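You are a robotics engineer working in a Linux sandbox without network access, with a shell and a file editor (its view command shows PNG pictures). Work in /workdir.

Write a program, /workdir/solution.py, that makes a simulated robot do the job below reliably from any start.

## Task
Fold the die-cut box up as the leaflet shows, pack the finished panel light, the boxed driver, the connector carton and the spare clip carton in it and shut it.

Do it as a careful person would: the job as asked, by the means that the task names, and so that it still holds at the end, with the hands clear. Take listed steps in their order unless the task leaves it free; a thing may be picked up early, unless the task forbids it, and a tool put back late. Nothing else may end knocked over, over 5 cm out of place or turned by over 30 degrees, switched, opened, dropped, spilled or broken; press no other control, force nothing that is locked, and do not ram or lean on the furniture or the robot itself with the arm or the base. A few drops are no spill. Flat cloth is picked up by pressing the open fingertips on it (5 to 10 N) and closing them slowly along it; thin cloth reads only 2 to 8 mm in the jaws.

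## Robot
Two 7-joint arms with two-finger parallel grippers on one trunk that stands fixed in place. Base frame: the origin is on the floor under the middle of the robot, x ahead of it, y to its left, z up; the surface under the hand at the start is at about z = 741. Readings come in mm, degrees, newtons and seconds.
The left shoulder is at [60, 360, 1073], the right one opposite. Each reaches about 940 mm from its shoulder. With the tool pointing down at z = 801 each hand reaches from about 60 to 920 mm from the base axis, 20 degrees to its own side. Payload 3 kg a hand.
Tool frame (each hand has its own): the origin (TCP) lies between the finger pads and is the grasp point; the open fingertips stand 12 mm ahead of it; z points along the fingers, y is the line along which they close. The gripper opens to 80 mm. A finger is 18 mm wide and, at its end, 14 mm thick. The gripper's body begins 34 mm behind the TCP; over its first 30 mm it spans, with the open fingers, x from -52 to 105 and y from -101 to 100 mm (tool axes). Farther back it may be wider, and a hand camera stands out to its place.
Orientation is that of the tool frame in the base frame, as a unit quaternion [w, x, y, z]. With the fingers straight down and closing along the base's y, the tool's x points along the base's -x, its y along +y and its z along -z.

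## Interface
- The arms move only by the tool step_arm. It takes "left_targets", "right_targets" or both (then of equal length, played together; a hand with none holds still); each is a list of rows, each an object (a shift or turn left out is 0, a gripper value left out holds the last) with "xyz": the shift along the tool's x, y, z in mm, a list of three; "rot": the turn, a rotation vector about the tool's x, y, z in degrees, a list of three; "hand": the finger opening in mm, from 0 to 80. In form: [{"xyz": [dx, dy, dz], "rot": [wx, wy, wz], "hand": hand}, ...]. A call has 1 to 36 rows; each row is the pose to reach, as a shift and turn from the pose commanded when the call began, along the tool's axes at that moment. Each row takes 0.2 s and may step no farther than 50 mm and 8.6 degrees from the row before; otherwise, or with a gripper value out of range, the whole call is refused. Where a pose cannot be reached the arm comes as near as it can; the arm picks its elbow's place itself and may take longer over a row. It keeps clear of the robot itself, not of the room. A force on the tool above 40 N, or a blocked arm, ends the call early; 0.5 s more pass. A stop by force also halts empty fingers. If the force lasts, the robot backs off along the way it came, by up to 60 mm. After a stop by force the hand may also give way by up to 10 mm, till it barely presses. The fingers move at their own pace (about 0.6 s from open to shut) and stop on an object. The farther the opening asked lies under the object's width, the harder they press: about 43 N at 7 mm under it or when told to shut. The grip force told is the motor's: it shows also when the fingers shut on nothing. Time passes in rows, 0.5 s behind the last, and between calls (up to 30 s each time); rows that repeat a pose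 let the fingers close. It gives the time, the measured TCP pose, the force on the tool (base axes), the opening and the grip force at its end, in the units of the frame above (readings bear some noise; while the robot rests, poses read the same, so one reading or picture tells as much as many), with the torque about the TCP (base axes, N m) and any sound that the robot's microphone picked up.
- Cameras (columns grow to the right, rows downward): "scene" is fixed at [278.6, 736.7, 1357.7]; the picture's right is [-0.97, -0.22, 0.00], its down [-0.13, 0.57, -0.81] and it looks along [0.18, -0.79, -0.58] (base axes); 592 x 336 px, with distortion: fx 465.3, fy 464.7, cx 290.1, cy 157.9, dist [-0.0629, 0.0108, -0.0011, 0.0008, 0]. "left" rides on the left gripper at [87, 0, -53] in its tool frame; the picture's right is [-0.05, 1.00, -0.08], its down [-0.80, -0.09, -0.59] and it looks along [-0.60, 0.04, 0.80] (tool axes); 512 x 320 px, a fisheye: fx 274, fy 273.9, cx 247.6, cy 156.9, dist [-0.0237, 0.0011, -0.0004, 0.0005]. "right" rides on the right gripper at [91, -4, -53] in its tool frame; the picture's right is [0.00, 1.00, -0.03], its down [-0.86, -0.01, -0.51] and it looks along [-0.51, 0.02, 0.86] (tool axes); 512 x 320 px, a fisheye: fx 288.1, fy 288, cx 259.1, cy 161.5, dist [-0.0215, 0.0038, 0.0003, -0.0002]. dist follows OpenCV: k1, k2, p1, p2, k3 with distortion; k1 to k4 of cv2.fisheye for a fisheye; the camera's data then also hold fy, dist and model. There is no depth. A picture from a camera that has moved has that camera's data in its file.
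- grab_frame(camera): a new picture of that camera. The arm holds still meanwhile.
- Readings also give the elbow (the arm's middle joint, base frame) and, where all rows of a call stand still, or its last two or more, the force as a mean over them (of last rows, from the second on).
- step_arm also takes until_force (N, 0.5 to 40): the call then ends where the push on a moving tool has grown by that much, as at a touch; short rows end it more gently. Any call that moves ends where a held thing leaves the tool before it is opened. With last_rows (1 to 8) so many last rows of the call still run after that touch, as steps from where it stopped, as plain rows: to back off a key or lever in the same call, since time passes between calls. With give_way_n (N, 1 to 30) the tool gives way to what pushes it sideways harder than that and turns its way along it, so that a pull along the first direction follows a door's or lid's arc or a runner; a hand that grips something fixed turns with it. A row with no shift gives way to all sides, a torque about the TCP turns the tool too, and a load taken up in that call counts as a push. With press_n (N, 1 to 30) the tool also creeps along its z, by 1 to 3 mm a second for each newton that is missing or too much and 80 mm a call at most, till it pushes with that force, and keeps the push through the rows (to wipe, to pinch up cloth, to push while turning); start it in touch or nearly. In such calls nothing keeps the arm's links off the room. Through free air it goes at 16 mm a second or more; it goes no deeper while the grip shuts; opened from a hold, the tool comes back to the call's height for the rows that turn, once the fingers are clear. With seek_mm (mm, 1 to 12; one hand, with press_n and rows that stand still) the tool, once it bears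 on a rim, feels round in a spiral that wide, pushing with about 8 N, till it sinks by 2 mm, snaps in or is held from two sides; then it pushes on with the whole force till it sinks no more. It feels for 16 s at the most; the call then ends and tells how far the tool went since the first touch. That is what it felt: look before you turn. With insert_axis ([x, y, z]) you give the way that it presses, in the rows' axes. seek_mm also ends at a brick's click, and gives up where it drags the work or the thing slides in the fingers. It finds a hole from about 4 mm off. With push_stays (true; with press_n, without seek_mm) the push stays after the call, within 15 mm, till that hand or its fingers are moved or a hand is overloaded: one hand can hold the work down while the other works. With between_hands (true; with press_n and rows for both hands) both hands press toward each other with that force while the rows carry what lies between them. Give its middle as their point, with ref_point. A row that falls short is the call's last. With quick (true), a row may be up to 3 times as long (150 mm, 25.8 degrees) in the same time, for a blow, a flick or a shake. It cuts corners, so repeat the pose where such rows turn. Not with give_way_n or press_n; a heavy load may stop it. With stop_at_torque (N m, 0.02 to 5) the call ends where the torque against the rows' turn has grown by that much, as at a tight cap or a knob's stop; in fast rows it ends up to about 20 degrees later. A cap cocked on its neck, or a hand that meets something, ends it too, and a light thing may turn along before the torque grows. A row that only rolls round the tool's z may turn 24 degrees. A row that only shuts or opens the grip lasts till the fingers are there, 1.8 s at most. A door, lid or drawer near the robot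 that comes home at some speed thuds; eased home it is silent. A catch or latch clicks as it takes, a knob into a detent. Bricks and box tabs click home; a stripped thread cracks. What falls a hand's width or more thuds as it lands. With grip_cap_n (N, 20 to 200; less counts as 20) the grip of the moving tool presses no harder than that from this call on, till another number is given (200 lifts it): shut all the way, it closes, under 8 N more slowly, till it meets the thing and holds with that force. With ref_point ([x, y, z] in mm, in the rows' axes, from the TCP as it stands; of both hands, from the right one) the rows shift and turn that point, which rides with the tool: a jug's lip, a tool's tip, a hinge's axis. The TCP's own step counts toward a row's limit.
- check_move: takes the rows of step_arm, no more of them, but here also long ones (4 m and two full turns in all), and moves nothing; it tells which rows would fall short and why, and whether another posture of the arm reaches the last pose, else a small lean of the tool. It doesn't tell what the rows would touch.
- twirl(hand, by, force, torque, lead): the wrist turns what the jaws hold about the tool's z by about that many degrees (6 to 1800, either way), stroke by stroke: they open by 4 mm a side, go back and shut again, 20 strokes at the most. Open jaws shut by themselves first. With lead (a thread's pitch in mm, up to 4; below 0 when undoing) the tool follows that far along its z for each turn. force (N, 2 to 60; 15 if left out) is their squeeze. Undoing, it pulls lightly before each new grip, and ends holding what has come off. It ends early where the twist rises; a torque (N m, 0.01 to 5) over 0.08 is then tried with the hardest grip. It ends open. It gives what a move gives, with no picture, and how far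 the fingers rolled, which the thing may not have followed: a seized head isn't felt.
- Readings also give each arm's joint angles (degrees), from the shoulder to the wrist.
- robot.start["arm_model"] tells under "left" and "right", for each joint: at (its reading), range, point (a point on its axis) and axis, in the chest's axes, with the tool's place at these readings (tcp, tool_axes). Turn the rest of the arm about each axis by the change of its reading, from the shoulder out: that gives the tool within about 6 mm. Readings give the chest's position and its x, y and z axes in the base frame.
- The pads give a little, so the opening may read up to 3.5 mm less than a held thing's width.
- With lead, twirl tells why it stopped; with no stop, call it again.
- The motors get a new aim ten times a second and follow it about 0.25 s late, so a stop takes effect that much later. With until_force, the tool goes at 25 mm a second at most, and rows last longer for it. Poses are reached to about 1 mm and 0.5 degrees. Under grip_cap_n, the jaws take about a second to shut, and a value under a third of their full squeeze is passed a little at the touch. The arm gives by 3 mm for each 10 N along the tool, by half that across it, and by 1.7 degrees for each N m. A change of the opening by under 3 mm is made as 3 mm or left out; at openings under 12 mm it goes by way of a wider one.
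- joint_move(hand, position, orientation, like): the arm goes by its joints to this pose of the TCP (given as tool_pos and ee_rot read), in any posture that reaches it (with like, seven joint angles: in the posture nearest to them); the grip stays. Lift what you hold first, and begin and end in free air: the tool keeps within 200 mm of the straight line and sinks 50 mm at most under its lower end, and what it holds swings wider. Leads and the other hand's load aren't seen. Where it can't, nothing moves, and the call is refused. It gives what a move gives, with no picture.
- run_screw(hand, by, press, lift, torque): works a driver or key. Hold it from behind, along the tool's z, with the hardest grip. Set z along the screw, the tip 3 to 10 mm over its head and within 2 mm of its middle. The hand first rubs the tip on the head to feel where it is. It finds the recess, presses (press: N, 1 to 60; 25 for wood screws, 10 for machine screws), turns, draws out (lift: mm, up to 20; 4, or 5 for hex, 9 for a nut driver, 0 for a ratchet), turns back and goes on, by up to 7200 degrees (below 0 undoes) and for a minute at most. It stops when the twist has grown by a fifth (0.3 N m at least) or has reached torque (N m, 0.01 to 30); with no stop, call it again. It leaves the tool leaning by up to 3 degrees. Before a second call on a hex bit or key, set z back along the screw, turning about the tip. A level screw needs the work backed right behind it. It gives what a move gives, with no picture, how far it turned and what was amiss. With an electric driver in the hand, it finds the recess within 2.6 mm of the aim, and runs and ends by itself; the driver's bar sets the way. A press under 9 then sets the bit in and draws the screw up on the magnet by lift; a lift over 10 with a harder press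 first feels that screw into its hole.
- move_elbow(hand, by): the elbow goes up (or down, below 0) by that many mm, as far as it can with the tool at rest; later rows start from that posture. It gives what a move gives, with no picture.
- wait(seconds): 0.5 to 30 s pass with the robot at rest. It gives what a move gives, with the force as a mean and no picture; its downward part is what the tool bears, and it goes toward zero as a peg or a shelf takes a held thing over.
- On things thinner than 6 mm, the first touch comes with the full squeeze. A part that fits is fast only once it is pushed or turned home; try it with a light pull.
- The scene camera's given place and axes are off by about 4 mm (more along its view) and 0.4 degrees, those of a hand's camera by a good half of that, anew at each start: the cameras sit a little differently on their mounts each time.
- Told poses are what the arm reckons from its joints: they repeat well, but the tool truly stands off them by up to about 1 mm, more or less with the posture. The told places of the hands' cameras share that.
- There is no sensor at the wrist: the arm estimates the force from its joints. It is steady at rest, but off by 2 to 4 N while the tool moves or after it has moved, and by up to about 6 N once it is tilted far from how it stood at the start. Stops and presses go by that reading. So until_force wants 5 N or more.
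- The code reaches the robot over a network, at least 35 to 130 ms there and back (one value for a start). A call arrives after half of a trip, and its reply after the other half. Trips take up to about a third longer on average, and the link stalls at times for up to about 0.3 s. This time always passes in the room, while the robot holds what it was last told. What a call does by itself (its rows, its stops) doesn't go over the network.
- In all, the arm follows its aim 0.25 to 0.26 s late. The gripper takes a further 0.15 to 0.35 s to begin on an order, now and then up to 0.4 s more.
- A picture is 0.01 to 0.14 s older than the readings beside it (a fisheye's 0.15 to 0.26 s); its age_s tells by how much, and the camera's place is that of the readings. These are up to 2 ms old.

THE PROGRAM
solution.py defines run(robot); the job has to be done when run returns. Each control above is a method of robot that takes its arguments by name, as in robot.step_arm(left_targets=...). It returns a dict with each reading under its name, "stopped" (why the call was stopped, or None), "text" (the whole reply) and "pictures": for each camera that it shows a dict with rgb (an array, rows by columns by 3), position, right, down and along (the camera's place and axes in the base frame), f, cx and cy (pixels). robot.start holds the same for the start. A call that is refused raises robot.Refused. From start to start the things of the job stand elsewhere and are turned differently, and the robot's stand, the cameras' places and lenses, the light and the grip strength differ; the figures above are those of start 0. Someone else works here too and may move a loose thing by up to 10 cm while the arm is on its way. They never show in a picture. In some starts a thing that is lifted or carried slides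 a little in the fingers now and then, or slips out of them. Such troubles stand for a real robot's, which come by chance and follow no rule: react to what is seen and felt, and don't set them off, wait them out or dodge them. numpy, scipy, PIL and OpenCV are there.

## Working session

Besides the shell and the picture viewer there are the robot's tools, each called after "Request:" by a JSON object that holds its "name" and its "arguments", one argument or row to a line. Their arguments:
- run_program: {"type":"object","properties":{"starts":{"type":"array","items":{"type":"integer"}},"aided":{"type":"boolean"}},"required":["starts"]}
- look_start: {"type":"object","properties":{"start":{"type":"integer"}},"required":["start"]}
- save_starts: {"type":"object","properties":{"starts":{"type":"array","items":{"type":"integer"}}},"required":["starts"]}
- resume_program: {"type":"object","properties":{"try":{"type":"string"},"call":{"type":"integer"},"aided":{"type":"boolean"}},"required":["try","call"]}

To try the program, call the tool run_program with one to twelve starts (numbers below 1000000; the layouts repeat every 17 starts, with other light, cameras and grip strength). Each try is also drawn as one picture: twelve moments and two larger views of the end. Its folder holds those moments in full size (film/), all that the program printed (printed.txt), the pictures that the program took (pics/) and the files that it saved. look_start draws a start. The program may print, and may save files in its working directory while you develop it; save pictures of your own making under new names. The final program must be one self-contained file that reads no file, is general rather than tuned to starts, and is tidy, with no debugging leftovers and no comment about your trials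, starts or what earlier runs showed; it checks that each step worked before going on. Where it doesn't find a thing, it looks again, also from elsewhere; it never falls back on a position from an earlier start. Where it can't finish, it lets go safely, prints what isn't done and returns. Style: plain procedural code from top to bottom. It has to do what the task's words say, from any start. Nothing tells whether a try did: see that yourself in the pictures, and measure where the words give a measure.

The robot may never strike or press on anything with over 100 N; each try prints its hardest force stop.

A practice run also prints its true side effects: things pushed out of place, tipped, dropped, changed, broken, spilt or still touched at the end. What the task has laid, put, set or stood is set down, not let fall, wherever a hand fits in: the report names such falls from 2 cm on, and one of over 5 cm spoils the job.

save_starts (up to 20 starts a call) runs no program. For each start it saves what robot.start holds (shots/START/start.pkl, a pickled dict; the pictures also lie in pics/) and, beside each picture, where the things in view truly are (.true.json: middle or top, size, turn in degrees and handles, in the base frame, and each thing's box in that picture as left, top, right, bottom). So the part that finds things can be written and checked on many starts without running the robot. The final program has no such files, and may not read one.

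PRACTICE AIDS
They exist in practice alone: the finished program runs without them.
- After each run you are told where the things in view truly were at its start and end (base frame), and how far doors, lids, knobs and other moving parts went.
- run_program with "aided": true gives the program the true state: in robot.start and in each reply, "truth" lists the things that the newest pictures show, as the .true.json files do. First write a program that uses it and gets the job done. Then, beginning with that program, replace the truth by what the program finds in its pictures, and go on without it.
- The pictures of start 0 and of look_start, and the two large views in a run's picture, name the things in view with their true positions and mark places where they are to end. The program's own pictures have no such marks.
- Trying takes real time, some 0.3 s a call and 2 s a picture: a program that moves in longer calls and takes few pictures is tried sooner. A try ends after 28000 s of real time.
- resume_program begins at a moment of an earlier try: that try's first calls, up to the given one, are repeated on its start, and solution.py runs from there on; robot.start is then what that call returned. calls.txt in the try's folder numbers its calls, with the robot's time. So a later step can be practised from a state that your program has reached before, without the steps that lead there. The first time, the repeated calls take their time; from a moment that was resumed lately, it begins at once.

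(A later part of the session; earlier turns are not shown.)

```bash
cd /workdir && cat s4.py && cat dev.py && cat B.py
```

```text
# ---------------------------------------------------------------- packing

LAMP_PLACE = np.array([24.5, -10.0])
CARTON_LANE = -86.5


def take_lamp():
    """Lift the panel light out of its rack by its top."""
    for _ in range(3):
        views = []
        for shift in ((-50, -80), (-10, 80)):
            travel('left', [raised(job.aim['left'], 260), (job.rack + [*shift, 250], orient(180, 12), 80)])
            views.append(take_view('left'))
        lamp = find_lamp(views)
        if lamp is None:
            continue
        job.rack = lamp.middle
        grasp = lamp.middle + 58 * UP, orient(180 + lamp.yaw), 70
        travel('left', [shifted(grasp, 100 * UP)])
        set_elbow('left', 0)
        travel('left', [shifted(grasp, 50 * UP)], step=20)
        if not go('left', [grasp], step=3, until_force=6) and 32 < set_fingers('left', 0, grip_cap_n=200) < 40:
            if not go('left', [shifted(grasp[:2], 85 * UP)], step=10) and holds_something('left'):
                return
        set_fingers('left', 70)
    raise Stuck('the panel light could not be lifted')


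def lay_lamp():
    """Lean the light on the front wall, face up, let it go, and push it off the wall."""
    along, across = box_vector(0, *heading(35)), box_vector(0, *heading(125))
    leaning = box_point(24, 87.3, 56.8) + 29 * along + 18 * across, box_orient(0, 0, 55)
    if go('left', [(box_point(24, 120, 235), box_orient(0)), shifted(leaning, 70 * UP), shifted(leaning, 25 * UP)], step=25):
        raise Stuck('the panel light slipped')
    feel('left', shifted(leaning, -8 * UP))
    resting = job.aim['left']
    go('left', [opened(resting, width) for width in (36, 38, 42, 46, 50, 54, 54, 54)])
    travel('left', [shifted(resting, 55 * along), shifted(resting, 55 * along + 40 * UP)], step=12)
    upright = box_orient(90)
    travel('left', [(box_point(25, 160, 170), upright, 0), (box_point(25, 135, 110), upright)])
    go('left', [(box_point(25, v, z), upright) for v, z in ((112, 102), (104, 96), (98, 92))], step=2.5)


def find_lamp_in_box(views):
    """Where the light's face lies in the tray, as (u, v), or None unless it lies flat."""
    def model(values, view):
        return outline_of(view, LAMP_RIM @ np.eye(2, 3) + box_point(*values, 39), SHADES[WHITE, BROWN])
    fits = []
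    for u, v, _ in block((0, 15, 30), (-25, -10, 5), (0,)):
        values = fit_outline(views, model, (u, v), (20, 20))
        found, in_view = edge_evidence(views, model, values)
        fits.append((found / max(in_view, 60), *values))
    return np.array(max(fits)[1:]) if max(fits)[0] > 0.55 else None


def slide_lamp(u, v, shift):
    """Press lightly on the light's face and slide it."""
    upright = box_orient(90)
    hover('left', (box_point(u, v, 66), upright, 0), 92)
    idle = reading('left', 'ft_force')
    if not feel('left', (box_point(u, v, 45), upright)):
        raise Stuck('the panel light was not felt')
    pose = job.aim['left']
    go('left', [pose] * 3 + [shifted(pose, box_vector(*shift, 0))], press_n=float(np.clip(6 + idle[2], 2, 12)), step=2)
    travel('left', [raised(job.aim['left'], 110)])
    stand_aside('left', 150)


def pack_lamp():
    take_lamp()
    lay_lamp()
    slide_lamp(25, -35, (0, -30))
    for _ in range(4):
        place = find_lamp_in_box(look(['left']))
        if place is None:
            slide_lamp(25, -35, (0, -10))
        elif np.any(abs(place - LAMP_PLACE) > (2, 3)):
            slide_lamp(*place, LAMP_PLACE - place)
        else:
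            stand_aside('left', 300)
            set_fingers('right', 30)
            travel('right', [flap_grip(AJAR, 60, 30, 90)], step=15)
            stand_aside('right')
            return
    raise Stuck('the panel light does not lie in its place')


def lower_carton(v, width):
    """Carry the held carton over the lid, and set it down beside the light. Returns whether it lies there."""
    look(['left'])
    upright = box_orient(180)
    position, rotation = raised(job.aim['right'], 135)
    corner = np.array([min(position[0], job.origin[0] + 200), *position[1:]]), rotation
    if go('right', [corner, (box_point(CARTON_LANE + 30, -230, 135), upright), (box_point(CARTON_LANE, v, 98), upright)], step=25):
        return False
    job.aim['right'] = tool_pose('right')
    for u in CARTON_LANE + np.array([0, -5, 5]):
        if go('right', [(box_point(u, v, 88), upright)], step=10):
            return False
        if not go('right', [(box_point(u, v, 34), upright)], step=3, until_force=6):
            feel('right', (box_point(u, v, 19), upright))
        if not holds_something('right'):
            return False
        if in_box(job.aim['right'][0])[2] < 38:
            set_fingers('right', width + 5)
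            travel('right', [raised(job.aim['right'], 95)], step=10)
            return True
        go('right', [raised(job.aim['right'], 88)], step=10)
    raise Stuck('a carton does not fit in')


def nudge(start, end):
    """Push a carton along its lane with the shut fingers."""
    upright = job.aim['right'][1]
    travel('right', [(box_point(CARTON_LANE, start, 95), upright, 0), (box_point(CARTON_LANE, start, 75), upright, 0)])
    if not go('right', [(box_point(CARTON_LANE, start, 26), upright)], step=3, until_force=6):
        go('right', [(box_point(CARTON_LANE, end, 26), upright)], step=3, until_force=6)
    away = shifted(job.aim['right'], box_vector(0, 4 * np.sign(start - end), 0))
    travel('right', [away, raised(away, 95)], step=15)


def pack_carton(name, span, v):
    for _ in range(5):
        spot_carton(name)
        grasp = choose_grasp(name, [span], [0])
        if grasp is None:
            set_aside(name, distance_to(covered_by_box(GRID, job.origin, job.yaw)))
        elif take_carton(name, grasp) and lower_carton(v, reading('right', 'grip_width')):
            del job.cartons[name]
            return
    raise Stuck(f'the {name} could not be packed')


def pack_cartons():
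    look(HANDS)
    pack_carton('boxed driver', 0, -24)
    nudge(33, -5)
    pack_carton('connector carton', 1, 38)
    nudge(2, 29)
    pack_carton('spare clip carton', 1, 12)


# ---------------------------------------------------------------- shutting

def astride_corner(angle, flap, slack=0):
    """One fingertip on the lid's back, the other bending the flap in to this angle."""
    reach = np.array([45.2, 1.5]) + 26 * heading(flap) + 1.5 * heading(flap - 90)
    return behind_lid(angle, 140, angle - 180 + bearing(reach), norm(reach) + slack)


def tuck_lid(flap):
    """Bring the lid down with its flap bent in, so that the wings and the flap enter. Returns whether they did."""
    for first, last in ((110, 128), (128, 150), (150, 163), (163, 169)):
        way = [astride_corner(angle, np.interp(angle, (110, 130), (96, flap))) for angle in np.linspace(first, last, 8)]
        if go('right', way, until_force=12):
            travel('right', [astride_corner(angle, 96) for angle in np.linspace(first, 110, 12)])
            return False
    return True


def press_lid():
    """Press the lid home. Returns whether it stays down."""
    for angles in ((169, 175), (175, 181)):
        go('right', [behind_lid(angle, 140, -10) for angle in np.linspace(*angles, 8)], until_force=12, step=4)
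    go('right', [job.aim['right']] * 10, press_n=12)
    travel('right', [raised(job.aim['right'], 130)], step=8)
    for hand in HANDS[::-1]:
        stand_aside(hand)
    job.folds.update(back=88, lid=91, flap=89)
    look(HANDS, 'lid')
    return job.folds['lid'] > 88


def shut_lid():
    stand_aside('right', 400)
    look(HANDS, 'back', 'flap')
    pinch_side(70)
    if job.folds['back'] < 7:
        raise_back()
    hook_under(185.2)
    go('right', [behind_lid(angle, np.interp(angle, (5, 30, 90), (174, 168, 160))) for angle in np.linspace(5, 100, 28)],
       grip_cap_n=200)
    go('right', [behind_lid(102, 150, -45), astride_corner(105, 65, 12), astride_corner(108, 80), astride_corner(110, 96)], step=8)
    let_side_go(320)
    if not (tuck_lid(106) or tuck_lid(116)):
        raise Stuck('the wings and the flap do not go in')
    if not press_lid():
        hover('right', behind_lid(165, 140, -10), 150)
        if not press_lid():
            raise Stuck('the lid does not stay down')


# ---------------------------------------------------------------- the whole job

STEPS = {'find the things': survey,
         'clear the work place': clear_work_place,
         'slide the blank there': slide_blank,
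         'check the cameras': check_cameras,
         'fold the sides up': fold_sides,
         'fold the ears in': fold_ears,
         'fold the front wall and lock it': fold_front,
         'fold the wings, the back wall and the flap': crease_lid,
         'pack the panel light': pack_lamp,
         'pack the three cartons': pack_cartons,
         'shut the lid': shut_lid}


def begin(robot):
    job.robot, job.reply, job.arms, job.heard = robot, robot.start, robot.start['arm_model'], ''
    job.aim = {hand: tool_pose(hand) for hand in HANDS}
    job.mount = {hand: np.zeros(6) for hand in HANDS}
    job.folds = dict.fromkeys(PANELS, 0)


def let_go(hand):
    """Set down what the hand holds, open it and raise it, as far as that can be done."""
    with suppress(Stuck, job.robot.Refused):
        job.aim[hand] = tool_pose(hand)
        if holds_something(hand):
            feel(hand, shifted(job.aim[hand], -200 * UP))
        set_fingers(hand, reading(hand, 'grip_width') + 15)
        go(hand, [shifted(job.aim[hand], 100 * UP)], until_force=12)


def run(robot):
    begin(robot)
    for number, step in enumerate(STEPS.values()):
        try:
            step()
        except (Stuck, robot.Refused) as trouble:
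            for hand in HANDS:
                let_go(hand)
            print(f"Stopped: {trouble}. Not done: {'; '.join(list(STEPS)[number:])}.")
            return
    print('The box is folded, packed and shut.')


# ================================================================ practice only
import pickle, traceback, zlib, base64, sys, time
DEV = SimpleNamespace(n=0, truth={}, states={}, looks=[], views=[], override=False, t0=time.time())
np.set_printoptions(suppress=True, precision=1, legacy='1.25')
def log(*a):
    with open('log.txt', 'a') as f: f.write(' '.join(map(str, a)) + '\n')
def num(v, d=0):
    return ' '.join(f'{x:.{d}f}' for x in np.ravel(v))
class Proxy:
    def __init__(self, robot):
        self.r, self.Refused, self.start = robot, robot.Refused, robot.start
        if 'left_tool_pos' not in self.start: self.start = self.wait(seconds=0.5)
    def __getattr__(self, name):
        def call(**kw):
            DEV.n += 1
            try: r = getattr(self.r, name)(**kw)
            except self.Refused as e:
                log(f' #{DEV.n} REFUSED {name}', str(e)[:150]); raise
            if name == 'grab_frame':
                DEV.truth.update({t['name']: t for t in r.get('truth', [])}); DEV.rgb = r['pictures'][kw['camera']]['rgb']
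            elif name != 'wait':
                DEV.truth = {}
            if name in ('step_arm', 'joint_move') and hasattr(job, 'origin'):
                f = sys._getframe(1)
                while f.f_code.co_name in ('move', 'go', 'travel', 'feel', 'set_fingers'): f = f.f_back
                Q = spin(UP, job.yaw)
                for h in HANDS:
                    if h + '_targets' in kw or kw.get('hand') == h:
                        p = np.array(r[h + '_tool_pos'])
                        st = '' if not r['stopped'] else 'touch' if 'changed by' in r['stopped'] else 'STOP ' + r['stopped'][8:100]
                        log(f" #{DEV.n} {f.f_code.co_name[:9]} {h[0]} [{num(in_box(p), 1)}] e[{num((p - job.aim[h][0]) @ Q)}] F[{num(np.array(r[h + '_ft_force']) @ Q)}] w{r[h + '_grip_width']:.1f}/{r[h + '_grasp_force']:.1f}",
                            f"o[{num(np.array(r[OTHER[h] + '_ft_force']) @ Q)}]", st, '|', num(r[h + '_joint angles']))
                extra = [l for l in r['text'].split('\n') if not l.startswith(('left_', 'right_', 'time_s', 'chest', 'left joints allow', 'right joints allow', 'stopped in', 'stops so far'))]
                if extra and name == 'step_arm': log(f' #{DEV.n} TEXT', ' / '.join(extra).replace('hand out of reach, approached as far as the arm can', 'OOR')[:200])
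            return r
        return call
def state():
    return pickle.dumps({k: v for k, v in vars(job).items() if k not in ('robot', 'reply')})
def true_box():
    T = DEV.truth
    if 'die-cut box' not in T: return None
    pts = [((0, 0), T['die-cut box']['centre'][:2])]
    back = T.get('die-cut box back wall', {}).get('now', 99)
    for n, p in (('front wall', (0, 97.5)), ('back wall', (0, -97.5)), ('left side', (119.5, 0)), ('right side', (-119.5, 0)), ('lid', (0, -150.5)), ('lid flap', (0, -335.7))):
        if 'die-cut box ' + n in T and ('lid' not in n or abs(back) < 3): pts.append((p, T['die-cut box ' + n]['pivot'][:2]))
    a, b = (np.array(x) @ [1, 1j] for x in zip(*pts))
    yaw = (T['die-cut box']['yaw']) % 360 - 180
    r = np.sum((b - b.mean()) * np.conj(a - a.mean())) + 3000 * np.exp(1j * np.radians(yaw)); r /= abs(r)
    c = b.mean() - r * a.mean()
    return np.array([c.real, c.imag, T['die-cut box']['foot_top_z'][0]]), np.degrees(np.angle(r))
TRUE_NAME = {n: 'die-cut box ' + {'front': 'front wall', 'ledge': 'wall top', 'inner': 'inner wall', 'back': 'back wall', 'flap': 'lid flap'}.get(n, n.replace('far', 'left').replace('near', 'right').replace('wing', 'lid wing')) for n in PANELS}
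def report(tag, creases=()):
    t = true_box()
    now = {n: DEV.truth[m]['now'] for n, m in TRUE_NAME.items() if m in DEV.truth}
    short = lambda n: ''.join(w[0] for w in n.split()) if ' ' in n else n[:3]
    txt = ' '.join(f"{short(n)}={now.get(n, np.nan):.0f}" + (f"({job.folds[n]:.0f})" if n in creases else '') for n in PANELS if n in creases or abs(now.get(n, 0)) > 1.5)
    err, over = '', ''
    if t:
        e = np.r_[(job.origin - t[0]) @ spin(UP, job.yaw), job.yaw - t[1]]; err = f'err[{num(e, 1)}]'
        if DEV.override and hasattr(DEV, 'cal') and (norm(e[:2]) > 3 or abs(e[3]) > 1.2):
            job.origin[:2], job.yaw, over = t[0][:2], t[1], 'OVERRIDE'
    for n in creases:
        if DEV.override and n in now and abs(now[n] - job.folds[n]) > 5: job.folds[n], over = now[n], over + ' OVERANGLE'
    log(f'LOOK #{DEV.n} {tag} [{num(job.origin)} {job.yaw:.1f}]', err, txt, over)
def things(tag):
    for n, t in DEV.truth.items():
        if n in CARTONS or 'light' in n: log(f'  {tag} {n[:9]} [{num(in_box(np.array(t["centre"])))}] yaw {t["yaw"] - job.yaw:.0f} tilt {t["tilt"]}')
def keep(kind, args, before):
    DEV.looks.append(dict(kind=kind, n=DEV.n, args=args, state=zlib.compress(before), truth=dict(DEV.truth), views=DEV.views)); DEV.views = []
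def wrap(name, after=None, mark=False):
    inner = globals()[name]
    def outer(*a, **k):
        before = state(); out = None
        if mark:
            DEV.states[DEV.n] = zlib.compress(before); log(f'== #{DEV.n} {name}', *[x for x in a if np.isscalar(x)], f"t={job.reply['time_s']:.0f} real={time.time() - DEV.t0:.0f}")
        try:
            out = inner(*a, **k); return out
        finally:
            if after: after(a, out, before)
    globals()[name] = outer
def after_view(a, v, before):
    DEV.views.append(dict(v, rgb=cv2.imencode('.png', DEV.rgb)[1], free=cv2.imencode('.png', v['free'].astype(np.uint8))[1], truth=dict(DEV.truth)))
def after_look(a, out, before):
    keep('look', a, before); report(''.join(h[0] for h in a[0]) + f' {getattr(DEV, "share", 0):.2f}', a[1:])
def after_carton(a, c, before):
    keep('carton', a[:1], before); t = {k: t for v in DEV.looks[-1]['views'] for k, t in v['truth'].items()}
    DEV.seen = dict(getattr(DEV, 'seen', {}), **t); t = DEV.seen.get(a[0])
    log('FIND', a[0][:9], c and f'[{num(c.foot[:2])}] {c.yaw:.0f} h{c.size[2]} s{c.share:.2f}', c and t and f"err[{num(c.foot[:2] - t['centre'][:2], 1)} {(c.yaw - t['yaw'] + 90) % 180 - 90:.0f}]")
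def after_lamp(a, c, before):
    t = {k: t for v in DEV.views for k, t in v['truth'].items()}; DEV.seen = t; t = t.get('finished panel light'); keep('lamp', (), before)
    log('FIND lamp', c and num(c.middle), c and t and f"err[{num(c.middle - t['centre'], 1)} {c.yaw - t['yaw']:.1f}]")
def after_cal(a, out, before):
    keep('cal', (), before); report('cal'); DEV.cal = 1; log('  mount', num(job.mount['left'], 2), '/', num(job.mount['right'], 2))
def after_in_box(a, out, before):
    log('FIND lamp in box', out); things('true')
wrap('take_view', after_view); wrap('look', after_look); wrap('find_carton', after_carton); wrap('find_lamp', after_lamp)
wrap('fitting_share', lambda a, out, before: setattr(DEV, 'share', out or 0)); wrap('check_cameras', after_cal); wrap('find_lamp_in_box', after_in_box)
wrap('look_at_blank', lambda a, out, before: (keep('blank', (), before), report('blank')))
for _n in '''survey set_aside slide_blank check_cameras fold_sides stand_up crease_lid clear_work_place fold_ears fold_ear fold_front roll_front lock_front shift_tray fold_wing raise_back fold_flap
pack_lamp take_lamp lay_lamp pack_cartons pack_carton shut_lid hook_under'''.split():
    if _n in globals(): wrap(_n, mark=True)
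def rest(first='survey', last=None):
    names = [s.__name__ for s in STEPS.values()]
    for n in names[names.index(first):names.index(last) + 1 if last else None]: globals()[n]()
def run(robot):
    DEV.n = FIRST_CALL
    proxy = Proxy(robot)
    try:
        if STATE:
            vars(job).update(pickle.loads(zlib.decompress(base64.b64decode(STATE))), robot=proxy, reply=proxy.start); DEV.cal = 1
        else: begin(proxy)
        exec(SCRIPT, globals())
        log('DONE')
    except Exception as e:
        log('FAIL', repr(e), ' < '.join(f'{f.name}:{f.lineno}' for f in traceback.extract_tb(e.__traceback__)[::-1] if f.name not in ('outer', 'run', '<module>')))
    pickle.dump((DEV.states, DEV.looks), open('dev.pkl', 'wb'))
    DEV.override = False
    for c in ('scene', 'left', 'right'): proxy.grab_frame(camera=c)
    report('end'); things('end')
def peek(tag='', cams=('scene',)):
    for c in cams: job.robot.grab_frame(camera=c)
    now = {n: DEV.truth[m]['now'] for n, m in TRUE_NAME.items() if m in DEV.truth}
    log('PEEK', tag, f"t={job.reply['time_s']:.0f}", ' '.join(f"{''.join(w[0] for w in n.split()) if ' ' in n else n}={a}" for n, a in now.items()))
def pause(s):
    job.reply = job.robot.wait(seconds=s)
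#!/usr/bin/env python3
# B.py 'script' [run_dir call]
import sys,pickle,base64
src=''.join(open(f'/workdir/s{k}.py').read() for k in (1,2,3,4))+open('/workdir/dev.py').read()
state,first=None,0
if len(sys.argv)>2:
    first=int(sys.argv[3]);state=base64.b64encode(pickle.load(open(f'/workdir/runs/{sys.argv[2]}/dev.pkl','rb'))[0][first])
src+=f'SCRIPT = {sys.argv[1]!r}\nSTATE = {state!r}\nFIRST_CALL = {first}\n'
compile(src,'solution.py','exec');open('/workdir/solution.py','w').write(src)
```

```bash
cd /workdir && cat s2.py
```

```text
# ---------------------------------------------------------------- cameras

def block(xs, ys, zs):
    return np.array([[x, y, z] for x in xs for y in ys for z in zs], float)


HAND_BLOCKS = [block((-32, 32), (-102, 102), (-32, -105)), block((-56, 108), (-26, 26), (-50, -100)),
               block((64, 108), (-26, 26), (-30, -60)), block((-55, 55), (-85, 85), (-105, -260))]


def project(view, points):
    """Where points show in a hand camera's fisheye picture."""
    x, y, z = np.moveaxis((points - view['eye']) @ view['axes'], -1, 0)
    radius = np.hypot(x, y) + 1e-9
    angle = np.minimum(np.arctan2(radius, z), 1.4)
    scale = angle * np.polyval([*view['dist'][::-1], 1], angle ** 2) / radius
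    return np.stack([view['cx'] + view['f'] * x * scale, view['cy'] + view['fy'] * y * scale], -1)


def pick(image, pixels):
    """The image's values at these pixels; 0 outside it."""
    flat = pixels.reshape(-1, 2).astype(np.float32)
    padded = np.vstack([flat, np.zeros((1000 - len(flat) % 1000, 2), np.float32)]).reshape(-1, 1000, 2)
    values = cv2.remap(image, padded, None, cv2.INTER_LINEAR).reshape(-1, *image.shape[2:])
    return values[:len(flat)].reshape(pixels.shape[:-1] + image.shape[2:])


def robot_free(view):
    """1 where the picture shows no part of the robot's hands and forearms, else 0."""
    mask = np.ones(view['rgb'].shape[:2], np.float32)
    for hand in HANDS:
        position, rotation = tool_pose(hand)
        half = reading(hand, 'grip_width') / 2
        finger = np.vstack([block((-11, 11), (half - 3, half + 16), (14,)),
                            block((-14, 14), (half - 3, half + 32), (-20, -36))])
        parts = [finger, finger * [1, -1, 1]] + HAND_BLOCKS[:1 if hand == view['hand'] else None]
        parts = [part @ rotation.T + position for part in parts]
        if hand != view['hand']:
            joints = arm_pose(hand, reading(hand, 'joint angles'))[2]
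            parts.append(np.vstack([joint + block(*[(-75, 75)] * 3) for joint in joints[[3, 4, 6]]]))
        for part in parts:
            points = np.linspace(part[:, None], part[None], 7).reshape(-1, 3)
            rays = points - view['eye']
            points = points[rays @ view['axes'][:, 2] > 0.2 * norm(rays)]
            if len(points):
                cv2.fillConvexPoly(mask, cv2.convexHull(project(view, points).astype(np.int32)), 0)
    mask[:2] = mask[-2:] = mask[:, :2] = mask[:, -2:] = 0
    return mask


def remounted(view, error):
    """The view with its camera shifted (mm) and turned (degrees) along its own axes."""
    turn = cv2.Rodrigues(np.radians(error[3:]))[0]
    return dict(view, eye=view['eye'] + view['axes'] @ error[:3], axes=view['axes'] @ turn)


def take_view(hand):
    job.reply = job.robot.wait(seconds=0.5)
    view = dict(job.robot.grab_frame(camera=hand)['pictures'][hand], hand=hand)
    view['eye'] = np.array(view['position'], float)
    view['axes'] = np.column_stack([view['right'], view['down'], view['along']])
    view['rgb'] = cv2.GaussianBlur(view['rgb'].astype(np.float32), (0, 0), 0.7)
    view['free'] = robot_free(view)
    return remounted(view, job.mount[hand])


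# An outline is (pixels, inward normals, shade): points along the edges that a model shows in one
# view, and for each the change of colour (a unit vector) that is expected on stepping inward.

def edge_profiles(view, outline, reach):
    """How strongly the expected edge shows at each offset along the normals."""
    pixels, normals, shade = outline
    offsets = np.arange(-reach - 1, reach + 1.1, 0.5)
    probes = pixels[:, None] + offsets[:, None] * normals[:, None]
    colours = pick(view['rgb'], probes)
    along = np.einsum('nkc,nc->nk', colours, shade)
    strength = (along[:, 2:] - along[:, :-2]) / (colours.mean((1, 2))[:, None] + 20)
    shown = (pick(view['free'], probes).min(1) > 0.99) & shade.any(1)
    return offsets[1:-1], strength * shown[:, None], shown


def edge_count(view, outline, reach):
    """How many points of the outline lie on an edge, and how many are in view."""
    _, strength, shown = edge_profiles(view, outline, reach)
    return np.tanh(np.maximum(strength.max(1), 0) ** 2 / 0.012).sum(), shown.sum()


def edge_evidence(views, model, values, reach=1):
    return np.sum([edge_count(view, model(values, view), reach) for view in views], 0)


def fit_outline(views, model, guess, doubt, reaches=(10, 6, 3, 2)):
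    """Adjust a model's values until its outline lies on the pictures' edges."""
    values, doubt = np.array(guess, float), np.array(doubt, float)
    for reach in reaches:
        slopes, gaps = [], []
        for view in views:
            outline = model(values, view)
            offsets, strength, _ = edge_profiles(view, outline, reach)
            best = (strength * (1 - 0.5 * (offsets / offsets[-1]) ** 2))[:, 1:-1].argmax(1) + 1
            before, peak, after = (strength[np.arange(len(best)), best + k] for k in (-1, 0, 1))
            good = (peak > 0.06) & (2 * peak > before + after)
            between = np.clip((after - before) / np.maximum(2 * peak - before - after, 1e-6) / 4, -0.5, 0.5)
            moved = [model(values + 0.01 * unit, view)[0] - outline[0] for unit in np.eye(len(values))]
            slopes.append(np.einsum('knc,nc->nk', moved, outline[1])[good] / 0.01)
            gaps.append((offsets[best] + between)[good])
        slopes, gaps, change = np.vstack(slopes), np.concatenate(gaps), np.zeros(len(values))
        for width in np.geomspace(reach, 0.3 + reach / 10, 8):
            weighted = slopes.T / (1 + ((gaps - slopes @ change) / width) ** 2) ** 2
            change = np.linalg.solve(weighted @ slopes + np.diag(doubt ** -2),
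                                     weighted @ gaps + (guess - values) / doubt ** 2)
        values += change
    return values


def polygon_samples(corners, spacing):
    """Points along a flat polygon's edges, and for each a neighbour along the edge and one inside."""
    corners = np.array(corners, float)
    samples = []
    for a, b in zip(corners, np.roll(corners, -1, 0)):
        count = int(norm(b - a) // spacing)
        along = (b - a) / norm(b - a)
        inward = corners.mean(0) - a - along * ((corners.mean(0) - a) @ along)
        for t in (np.arange(count) + 0.5) / max(count, 1):
            samples.append(a + (b - a) * t + np.array([0 * along, along, inward / norm(inward)]))
    return np.array(samples)


def outline_of(view, samples, shade):
    here, along, inside = np.moveaxis(project(view, samples), 1, 0)
    normals = (along - here)[:, ::-1] * [1, -1] / (norm(along - here)[:, None] + 1e-9)
    normals *= np.sign(np.sum(normals * (inside - here), 1))[:, None]
    return here, normals, np.broadcast_to(shade, (len(here), 3))


# ---------------------------------------------------------------- the box's shape

def mirrored(half):
    return half + [(-u, v) for u, v in half[::-1]]


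def die_cut():
    """The panels as name: (parent, point on the crease, direction away from the crease, corners)."""
    panels = {
        'floor': (None, None, None, mirrored([(119.5, -97.5), (119.5, 97.5)])),
        'front': ('floor', (0, 97.5), (0, 1), mirrored([(120, 97.5), (120, 150.5)])),
        'ledge': ('front', (0, 150.5), (0, 1), mirrored([(116.5, 150.5), (116.5, 157.4)])),
        'inner': ('ledge', (0, 157.4), (0, 1), mirrored([(116.5, 157.4), (113.5, 209)])),
        'back': ('floor', (0, -97.5), (0, -1), mirrored([(119.5, -97.5), (119.5, -150.5)])),
        'lid': ('back', (0, -150.5), (0, -1), mirrored([(115, -150.5), (115, -335.7)])),
        'flap': ('lid', (0, -335.7), (0, -1), mirrored([(109, -335.7), (97, -380)]))}
    for s, side in ((1, 'far'), (-1, 'near')):
        wall = [(119.5, -94.3), (172.8, -94.3), (172.8, 94.3), (119.5, 94.3)]
        ear = [(122.5, 94.3), (171, 94.3), (171, 134), (160, 154), (122.5, 154)]
        wing = [(115, -154), (128, -161), (141, -177), (157.5, -207), (157.5, -313), (115, -330)]
        panels[f'{side} side'] = 'floor', (119.5 * s, 0), (s, 0), np.multiply(wall, (s, 1))
        panels[f'{side} wing'] = 'lid', (115 * s, 0), (s, 0), np.multiply(wing, (s, 1))
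        for t, end in ((1, 'front'), (-1, 'back')):
            panels[f'{side} {end} ear'] = f'{side} side', (0, 94.3 * t), (0, t), np.multiply(ear, (s, t))
    return panels


PANELS = die_cut()
PANEL_SAMPLES = {name: polygon_samples(panel[3], 8) for name, panel in PANELS.items()}
SLOT_SAMPLES = np.vstack([polygon_samples([(u, 88.5), (u + 37, 88.5), (u + 37, 93), (u, 93)], 2.2) for u in (-84, 47)])
TABLE, BROWN, WHITE = range(3)
SHADES = np.zeros((3, 3, 3))
SHADES[BROWN, TABLE] = 0.85, 0.52, 0.05
SHADES[WHITE, TABLE] = 0.58, 0.58, 0.58
SHADES[WHITE, BROWN] = -0.1, 0.35, 0.93
SHADES[BROWN, WHITE] = 0.1, -0.35, -0.93


def panel_frames(origin, yaw, folds):
    """For each panel, the rotation and shift that take its flat (u, v, 0) to its middle plane."""
    frames = {'floor': (spin(UP, yaw), origin + 1.5 * UP)}
    for name, (parent, crease, away, _) in list(PANELS.items())[1:]:
        rotation, shift = frames[parent]
        turned = rotation @ spin([away[1], -away[0], 0], folds[name])
        frames[name] = turned, shift + (rotation - turned)[:, :2] @ crease
    return frames


def in_polygon(points, corners):
    corners = np.array(corners, float)
    normals = (np.roll(corners, -1, 0) - corners)[:, ::-1] * [1, -1]
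    sides = points @ normals.T > np.sum(corners * normals, 1)
    return sides.all(-1) | ~sides.any(-1)


def first_hits(eye, points, frames):
    """The colour and the number of the panel that the rays toward these points meet first."""
    nearest, colour, panel = np.full(len(points), np.inf), np.full(len(points), TABLE), np.full(len(points), -1)
    for number, (name, (rotation, shift)) in enumerate(frames.items()):
        start, rays = (eye - shift) @ rotation, (points - eye) @ rotation
        length = (1.5 * np.sign(start[2]) - start[2]) / (rays[:, 2] + 1e-9)
        hit = (0 < length) & (length < nearest) & in_polygon(start[:2] + length[:, None] * rays[:, :2], PANELS[name][3])
        nearest[hit], colour[hit], panel[hit] = length[hit], BROWN if start[2] > 0 else WHITE, number
    return colour, panel


def box_edges(view, origin, yaw, folds):
    """Points along the edges of the box's panels and slots, and their shades as this view shows them."""
    frames = panel_frames(origin, yaw, folds)
    samples, backs, owners = [], [], []
    for number, (name, (rotation, shift)) in enumerate(frames.items()):
        normal = rotation[:, 2] * np.sign((view['eye'] - shift) @ rotation[:, 2])
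        samples.append(PANEL_SAMPLES[name] @ rotation[:, :2].T + shift + 1.5 * normal)
        backs += [-2 * normal] * len(samples[-1])
        owners += [number] * len(samples[-1])
    samples, backs = np.vstack(samples), np.array(backs)
    slots = SLOT_SAMPLES @ spin(UP, yaw)[:, :2].T + origin + 3 * UP
    inward, rays = samples[:, 2] - samples[:, 0], samples[:, 0] - view['eye']
    probes = np.vstack([samples[:, 0] + 3 * inward, samples[:, 0] - 7 * inward, slots[:, 0]])
    (inside, outside, _), (panel, _, over_slot) = (np.split(part, [len(samples), 2 * len(samples)])
                                                   for part in first_hits(view['eye'], probes, frames))
    shown = (panel == owners) & (np.sum(backs * rays, 1) > 0.24 * norm(rays))
    top_shows = (inward[:, 2] < -0.8) & (inside == BROWN)
    slot_shows = (over_slot == 0) & (folds['inner'] < 45)
    shades = [SHADES[inside, outside] * shown[:, None], -SHADES[BROWN, TABLE] * slot_shows[:, None]]
    return np.vstack([samples + (backs * top_shows[:, None])[:, None], slots]), np.vstack(shades)


def box_outline(view, origin, yaw, folds):
    return outline_of(view, *box_edges(view, origin, yaw, folds))


def covered_by_box(points, origin, yaw):
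    """Which points of the table lie under the flat blank."""
    flat = (points - origin[:2]) @ spin(UP, yaw)[:2, :2]
    return np.any([in_polygon(flat, panel[3]) for panel in PANELS.values()], 0)


# ---------------------------------------------------------------- surveying the table

CELL = 4.0
GRID = np.dstack(np.meshgrid(np.arange(200, 1200, CELL), np.arange(-900, 800, CELL), indexing='ij'))


def from_above(view, height):
    """The picture laid on a level plane over GRID, and where it covers that plane."""
    pixels = project(view, np.dstack([GRID, np.full(GRID.shape[:2], height)]))
    return pick(view['rgb'], pixels), pick(view['free'], pixels) > 0.99


def find_blank(views, height):
    """Search the table for the flat blank's outline. Returns its origin, its yaw and the share that fits."""
    slopes = np.zeros((2, *GRID.shape[:2]), np.float32)
    for view in views:
        colours, seen = from_above(view, height)
        redness = np.log(colours[..., 0] + 10) - 0.5 * np.log(colours[..., 2] + 10)
        slope = np.array([ndimage.gaussian_filter(redness, 1.5, order) for order in ((1, 0), (0, 1))])
        slopes += slope / np.hypot(np.hypot(*slope), 0.06) * ndimage.binary_erosion(seen, iterations=5)
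    samples = np.vstack(list(PANEL_SAMPLES.values()))
    inward = samples[:, 2] - samples[:, 0]
    outer = ~covered_by_box(samples[:, 0] - 7 * inward, np.zeros(2), 0)
    best = []
    for yaw in range(-80, 81, 2):
        turn = spin(UP, yaw)[:2, :2]
        cells = np.round(samples[outer, 0] @ turn.T / CELL).astype(int) + 100
        pattern = np.zeros((201, 201, 2), np.float32)
        pattern[tuple(cells.T)] = inward[outer] @ turn.T
        score = sum(cv2.filter2D(slopes[k], -1, pattern[..., k], borderType=cv2.BORDER_CONSTANT) for k in (0, 1))
        best.append((score.max(), *GRID.reshape(-1, 2)[score.argmax()], height, yaw))

    def model(values, view):
        return box_outline(view, values[:3], values[3], dict.fromkeys(PANELS, 0))
    values = fit_outline(views, model, max(best)[1:], (30, 30, 15, 5))
    found, in_view = edge_evidence(views, model, values, 2)
    return values[:3], values[3], found / max(in_view, 150)


def against_table(view, height):
    """The view from above as (brightness, redness, blueness) relative to the bare table, and its cover."""
    colours, seen = from_above(view, height)
    logs = ndimage.gaussian_filter(np.log(colours + 12), (0.7, 0.7, 0))
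    tones = np.dstack([logs.mean(2), logs[..., 0] - logs[..., 1], logs[..., 2] - logs[..., 1]])
    seen = ndimage.binary_erosion(seen, iterations=2)
    sample = seen & job.bare
    return tones - np.median(tones[sample if sample.sum() > 50 else seen], 0), seen


def largest_patch(mask):
    patches = ndimage.label(mask)[0]
    return patches == np.bincount(patches[mask], minlength=2)[1:].argmax() + 1


def table_depth(points):
    """How far points lie beyond the table's near edge."""
    return points[..., 0] - np.polyval(job.edge, points[..., 1])


def map_table(views):
    """Find the bare table, its near edge and the leaflet that stands at its back."""
    blank = covered_by_box(GRID, job.origin, job.yaw)
    away = ndimage.distance_transform_edt(~blank) * CELL
    job.bare = (away > 15) & (away < 130) & (GRID[..., 0] > job.origin[0] - 100)
    dark, bright, looks = np.zeros((3, *blank.shape))
    for view in views:
        tones, seen = against_table(view, job.origin[2])
        looks += seen
        dark += seen & (tones[..., 0] < 0.4) & (norm(tones[..., 1:]) < 0.11)
        bright += seen & (tones[..., 0] > 0.5)
    bare = ndimage.binary_opening(ndimage.binary_closing(dark > 0), np.ones((7, 7)))
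    rim = bare[1:] & ~bare[:-1] & (np.roll(looks, 3, 0)[1:] > 0) & (away[1:] > 12)
    rim = GRID[1:][rim & (GRID[1:, :, 0] < job.origin[0])]
    lines = []
    for slope in np.arange(-0.3, 0.3, 0.005):
        counts, steps = np.histogram(rim[:, 0] - slope * rim[:, 1], np.arange(210, 700, 2))
        counts = np.convolve(counts, np.ones(5), 'same')
        lines.append((counts.max(), slope, steps[counts.argmax()]))
    count, *job.edge = max(lines)
    if count < 40:
        raise Stuck("the table's edge was not found")
    depth = table_depth(GRID)
    job.bare = largest_patch((bare | (away < 15)) & (depth > 0) & (depth < 660))
    hull = cv2.convexHull(np.argwhere(job.bare)[:, ::-1].astype(np.int32))
    job.table = cv2.fillConvexPoly(np.zeros(blank.shape, np.uint8), hull, 1) > 0
    job.bare &= bare
    tall = ndimage.binary_closing((bright > 0) & ~bare & (away > 8) & (depth > 330) & (depth < 560), iterations=2)
    job.leaflet = GRID[ndimage.binary_opening(tall & (abs(GRID[..., 1]) < 400), np.ones((9, 9)))]


# ---------------------------------------------------------------- finding the things

def search_box(views, spread):
    """The box's rough place (x, y, yaw) within this many mm of where it was."""
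    edges = [box_edges(view, job.origin, job.yaw, job.folds) for view in views]
    edges = [(samples[shades.any(1)][::2] - job.origin, shades[shades.any(1)][::2]) for samples, shades in edges]
    steps = np.arange(-spread, spread + 1, 8)
    scores = []
    for x, y, turn in block(steps, steps, np.arange(-(spread // 24), spread // 24 + 1) * 3):
        score = -0.1 * norm([x, y, 4 * turn])
        for view, (samples, shades) in zip(views, edges):
            outline = outline_of(view, samples @ spin(UP, turn).T + job.origin + [x, y, 0], shades)
            score += edge_count(view, outline, 4)[0]
        scores.append((score, job.origin[0] + x, job.origin[1] + y, job.yaw + turn))
    return max(scores)[1:]


def fitting_share(views, origin, yaw, folds):
    """The share of the box's outline that lies on edges, where it shows over the table and past the rack."""
    counts = []
    for view in views:
        samples, shades = box_edges(view, origin, yaw, folds)
        eye, rays = view['eye'], samples[:, 0] - view['eye']
        over_table = table_depth(eye + rays * (origin[2] - eye[2]) / rays[:, 2:]) > 5
        at_rack = eye + rays * np.clip((job.rack[1] - eye[1]) / (rays[:, 1:2] + 1e-9), 0, 1)
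        plain = over_table & (norm(at_rack - job.rack) > 110)
        counts.append(edge_count(view, outline_of(view, samples, shades * plain[:, None]), 1.5))
    found, in_view = np.sum(counts, 0)
    return found / max(in_view, 30)


def fit_box(views, creases, spread, least):
    """Update the box's place and the angles of these creases, if at least this share of its outline fits."""
    def model(values, view):
        folds = job.folds | dict(zip(creases, values[3:]))
        return box_outline(view, np.r_[values[:2], job.origin[2]], values[2], folds)
    guess = [*search_box(views, spread), *(job.folds[name] for name in creases)]
    doubt = [5, 5, 2] + [10] * len(creases)
    values = fit_outline(views, model, guess, doubt, (9, 5, 3))
    for k in range(3, len(values)):
        trials = [np.r_[values[:k], angle, values[k + 1:]] for angle in range(0, 110, 4)]
        scores = [np.dot(edge_evidence(views, model, trial, 2), (1, -0.4)) - abs(trial[k] - guess[k]) / 10
                  for trial in trials]
        values = trials[np.argmax(scores)]
    values = fit_outline(views, model, values, doubt, (3, 2))
    origin, folds = np.r_[values[:2], job.origin[2]], job.folds | dict(zip(creases, values[3:]))
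    if fitting_share(views, origin, values[2], folds) < least:
        return False
    job.origin, job.yaw, job.folds = origin, values[2], folds
    return True


def look(hands, *creases):
    """Measure anew where the box stands and how far these creases are folded."""
    for u, z in ((-45, 15), (90, 15), (-45, -30)):
        views = [take_view(hand) for hand in hands]
        if fit_box(views, creases, 24, 0.6) or fit_box(views, creases, 112, 0.5):
            return views
        for hand in hands:
            travel(hand, [shifted(job.aim[hand], box_vector(u, SIDE[hand] * z, z))])
    raise Stuck('the box is not where or how it should be')


LAMP_RIM = polygon_samples(85 * heading(np.arange(0, 360, 5)).T, 7)
BLUE = (-2.6, 3.4)
CARTONS = {  # size, weights of redness and blueness that single out its colour, shade of its edge
    'boxed driver': ((70, 36, 22), BLUE, (0.2, 0.45, 0.87)),
    'connector carton': ((42, 30, 20), (1.45, -1.45), (0.93, 0.33, -0.15)),
    'spare clip carton': ((42, 34, 20), (-4.0, -2.0), (0.05, 0.95, 0.3))}


def find_lamp(views):
    """The middle and the yaw of the panel light as it stands on edge, its flange to the left."""
    def model(values, view):
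        rotation = spin(UP, values[2]) @ spin([1, 0, 0], 92)
        rim = LAMP_RIM @ rotation[:, :2].T + [*values[:2], job.origin[2] + 89] - 15 * rotation[:, 2]
        return outline_of(view, rim, SHADES[WHITE, TABLE] * (rim[:, 0, 2:] > job.origin[2] + 70))
    fits = [(0, 0, 0, 0)]
    for view in views:
        tones, seen = against_table(view, job.origin[2] + 10)
        rack = largest_patch(seen & (tones[..., 1:] @ BLUE > 1) & job.table & (GRID[..., 1] > job.origin[1]))
        tones, seen = against_table(view, job.origin[2] + 150)
        white = seen & (tones[..., 0] > 0.6) & (norm(tones[..., 1:]) < 0.2)
        cells = GRID[largest_patch(white & ndimage.binary_dilation(rack, iterations=20))]
        for shift in block((-20, 0, 20, 40), (-8, 8), (0,)) if len(cells) > 50 else ():
            values = fit_outline(views, model, [*cells.mean(0), 0] + shift, (30, 30, 10))
            found, in_view = edge_evidence(views, model, values, 2)
            fits.append((found / max(in_view, 30), *values))
    share, x, y, yaw = max(fits)
    return SimpleNamespace(middle=np.array([x, y, job.origin[2] + 89]), yaw=yaw) if share > 0.5 else None


def carton_outline(view, values, size, base, shade):
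    samples = polygon_samples(mirrored([(size[0] / 2, -size[1] / 2), (size[0] / 2, size[1] / 2)]), 4)
    foot = samples @ spin(UP, values[2])[:, :2].T + [*values[:2], base]
    facing = np.sum((foot[:, 0] - foot[:, 2]) * (view['eye'] - foot[:, 0]), 1) > 60
    weights = np.r_[np.ones(len(foot)), facing]
    return outline_of(view, np.vstack([foot + size[2] * UP, foot]), weights[:, None] * shade)


def find_carton(name, views, lift=0):
    """A carton that lies on any of its faces, lift mm above the table, or None."""
    size, hue, shade = CARTONS[name]
    base, fits = job.origin[2] + lift, []
    for view in views:
        tones, seen = against_table(view, base + 20)
        coloured = ndimage.binary_closing(tones[..., 1:] @ hue > 1, iterations=2) & seen
        patches = ndimage.label(coloured & (norm(GRID - job.rack[:2]) > 140))[0]
        areas = np.bincount(patches.ravel()) * CELL ** 2 / (size[0] * size[1])
        cells = GRID[largest_patch(((0.25 < areas) & (areas < 3))[patches] & job.table)]
        for order in ((0, 1, 2), (0, 2, 1), (1, 2, 0)) if len(cells) else ():
            lying = np.take(size, order)

            def model(values, view):
                return carton_outline(view, values, lying, base, shade)
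            for yaw in range(0, 180, 20):
                values = fit_outline(views, model, [*cells.mean(0), yaw], (20, 20, 30), (6, 4, 2))
                found, in_view = edge_evidence(views, model, values)
                fits.append((found / max(in_view, 30) + 0.1 * (order[2] == 2), *values, *lying))
    if not fits or max(fits)[0] < 0.55:
        return None
    _, x, y, yaw, *lying = max(fits)
    return SimpleNamespace(foot=np.array([x, y, base]), yaw=yaw, size=lying, share=max(fits)[0])
```

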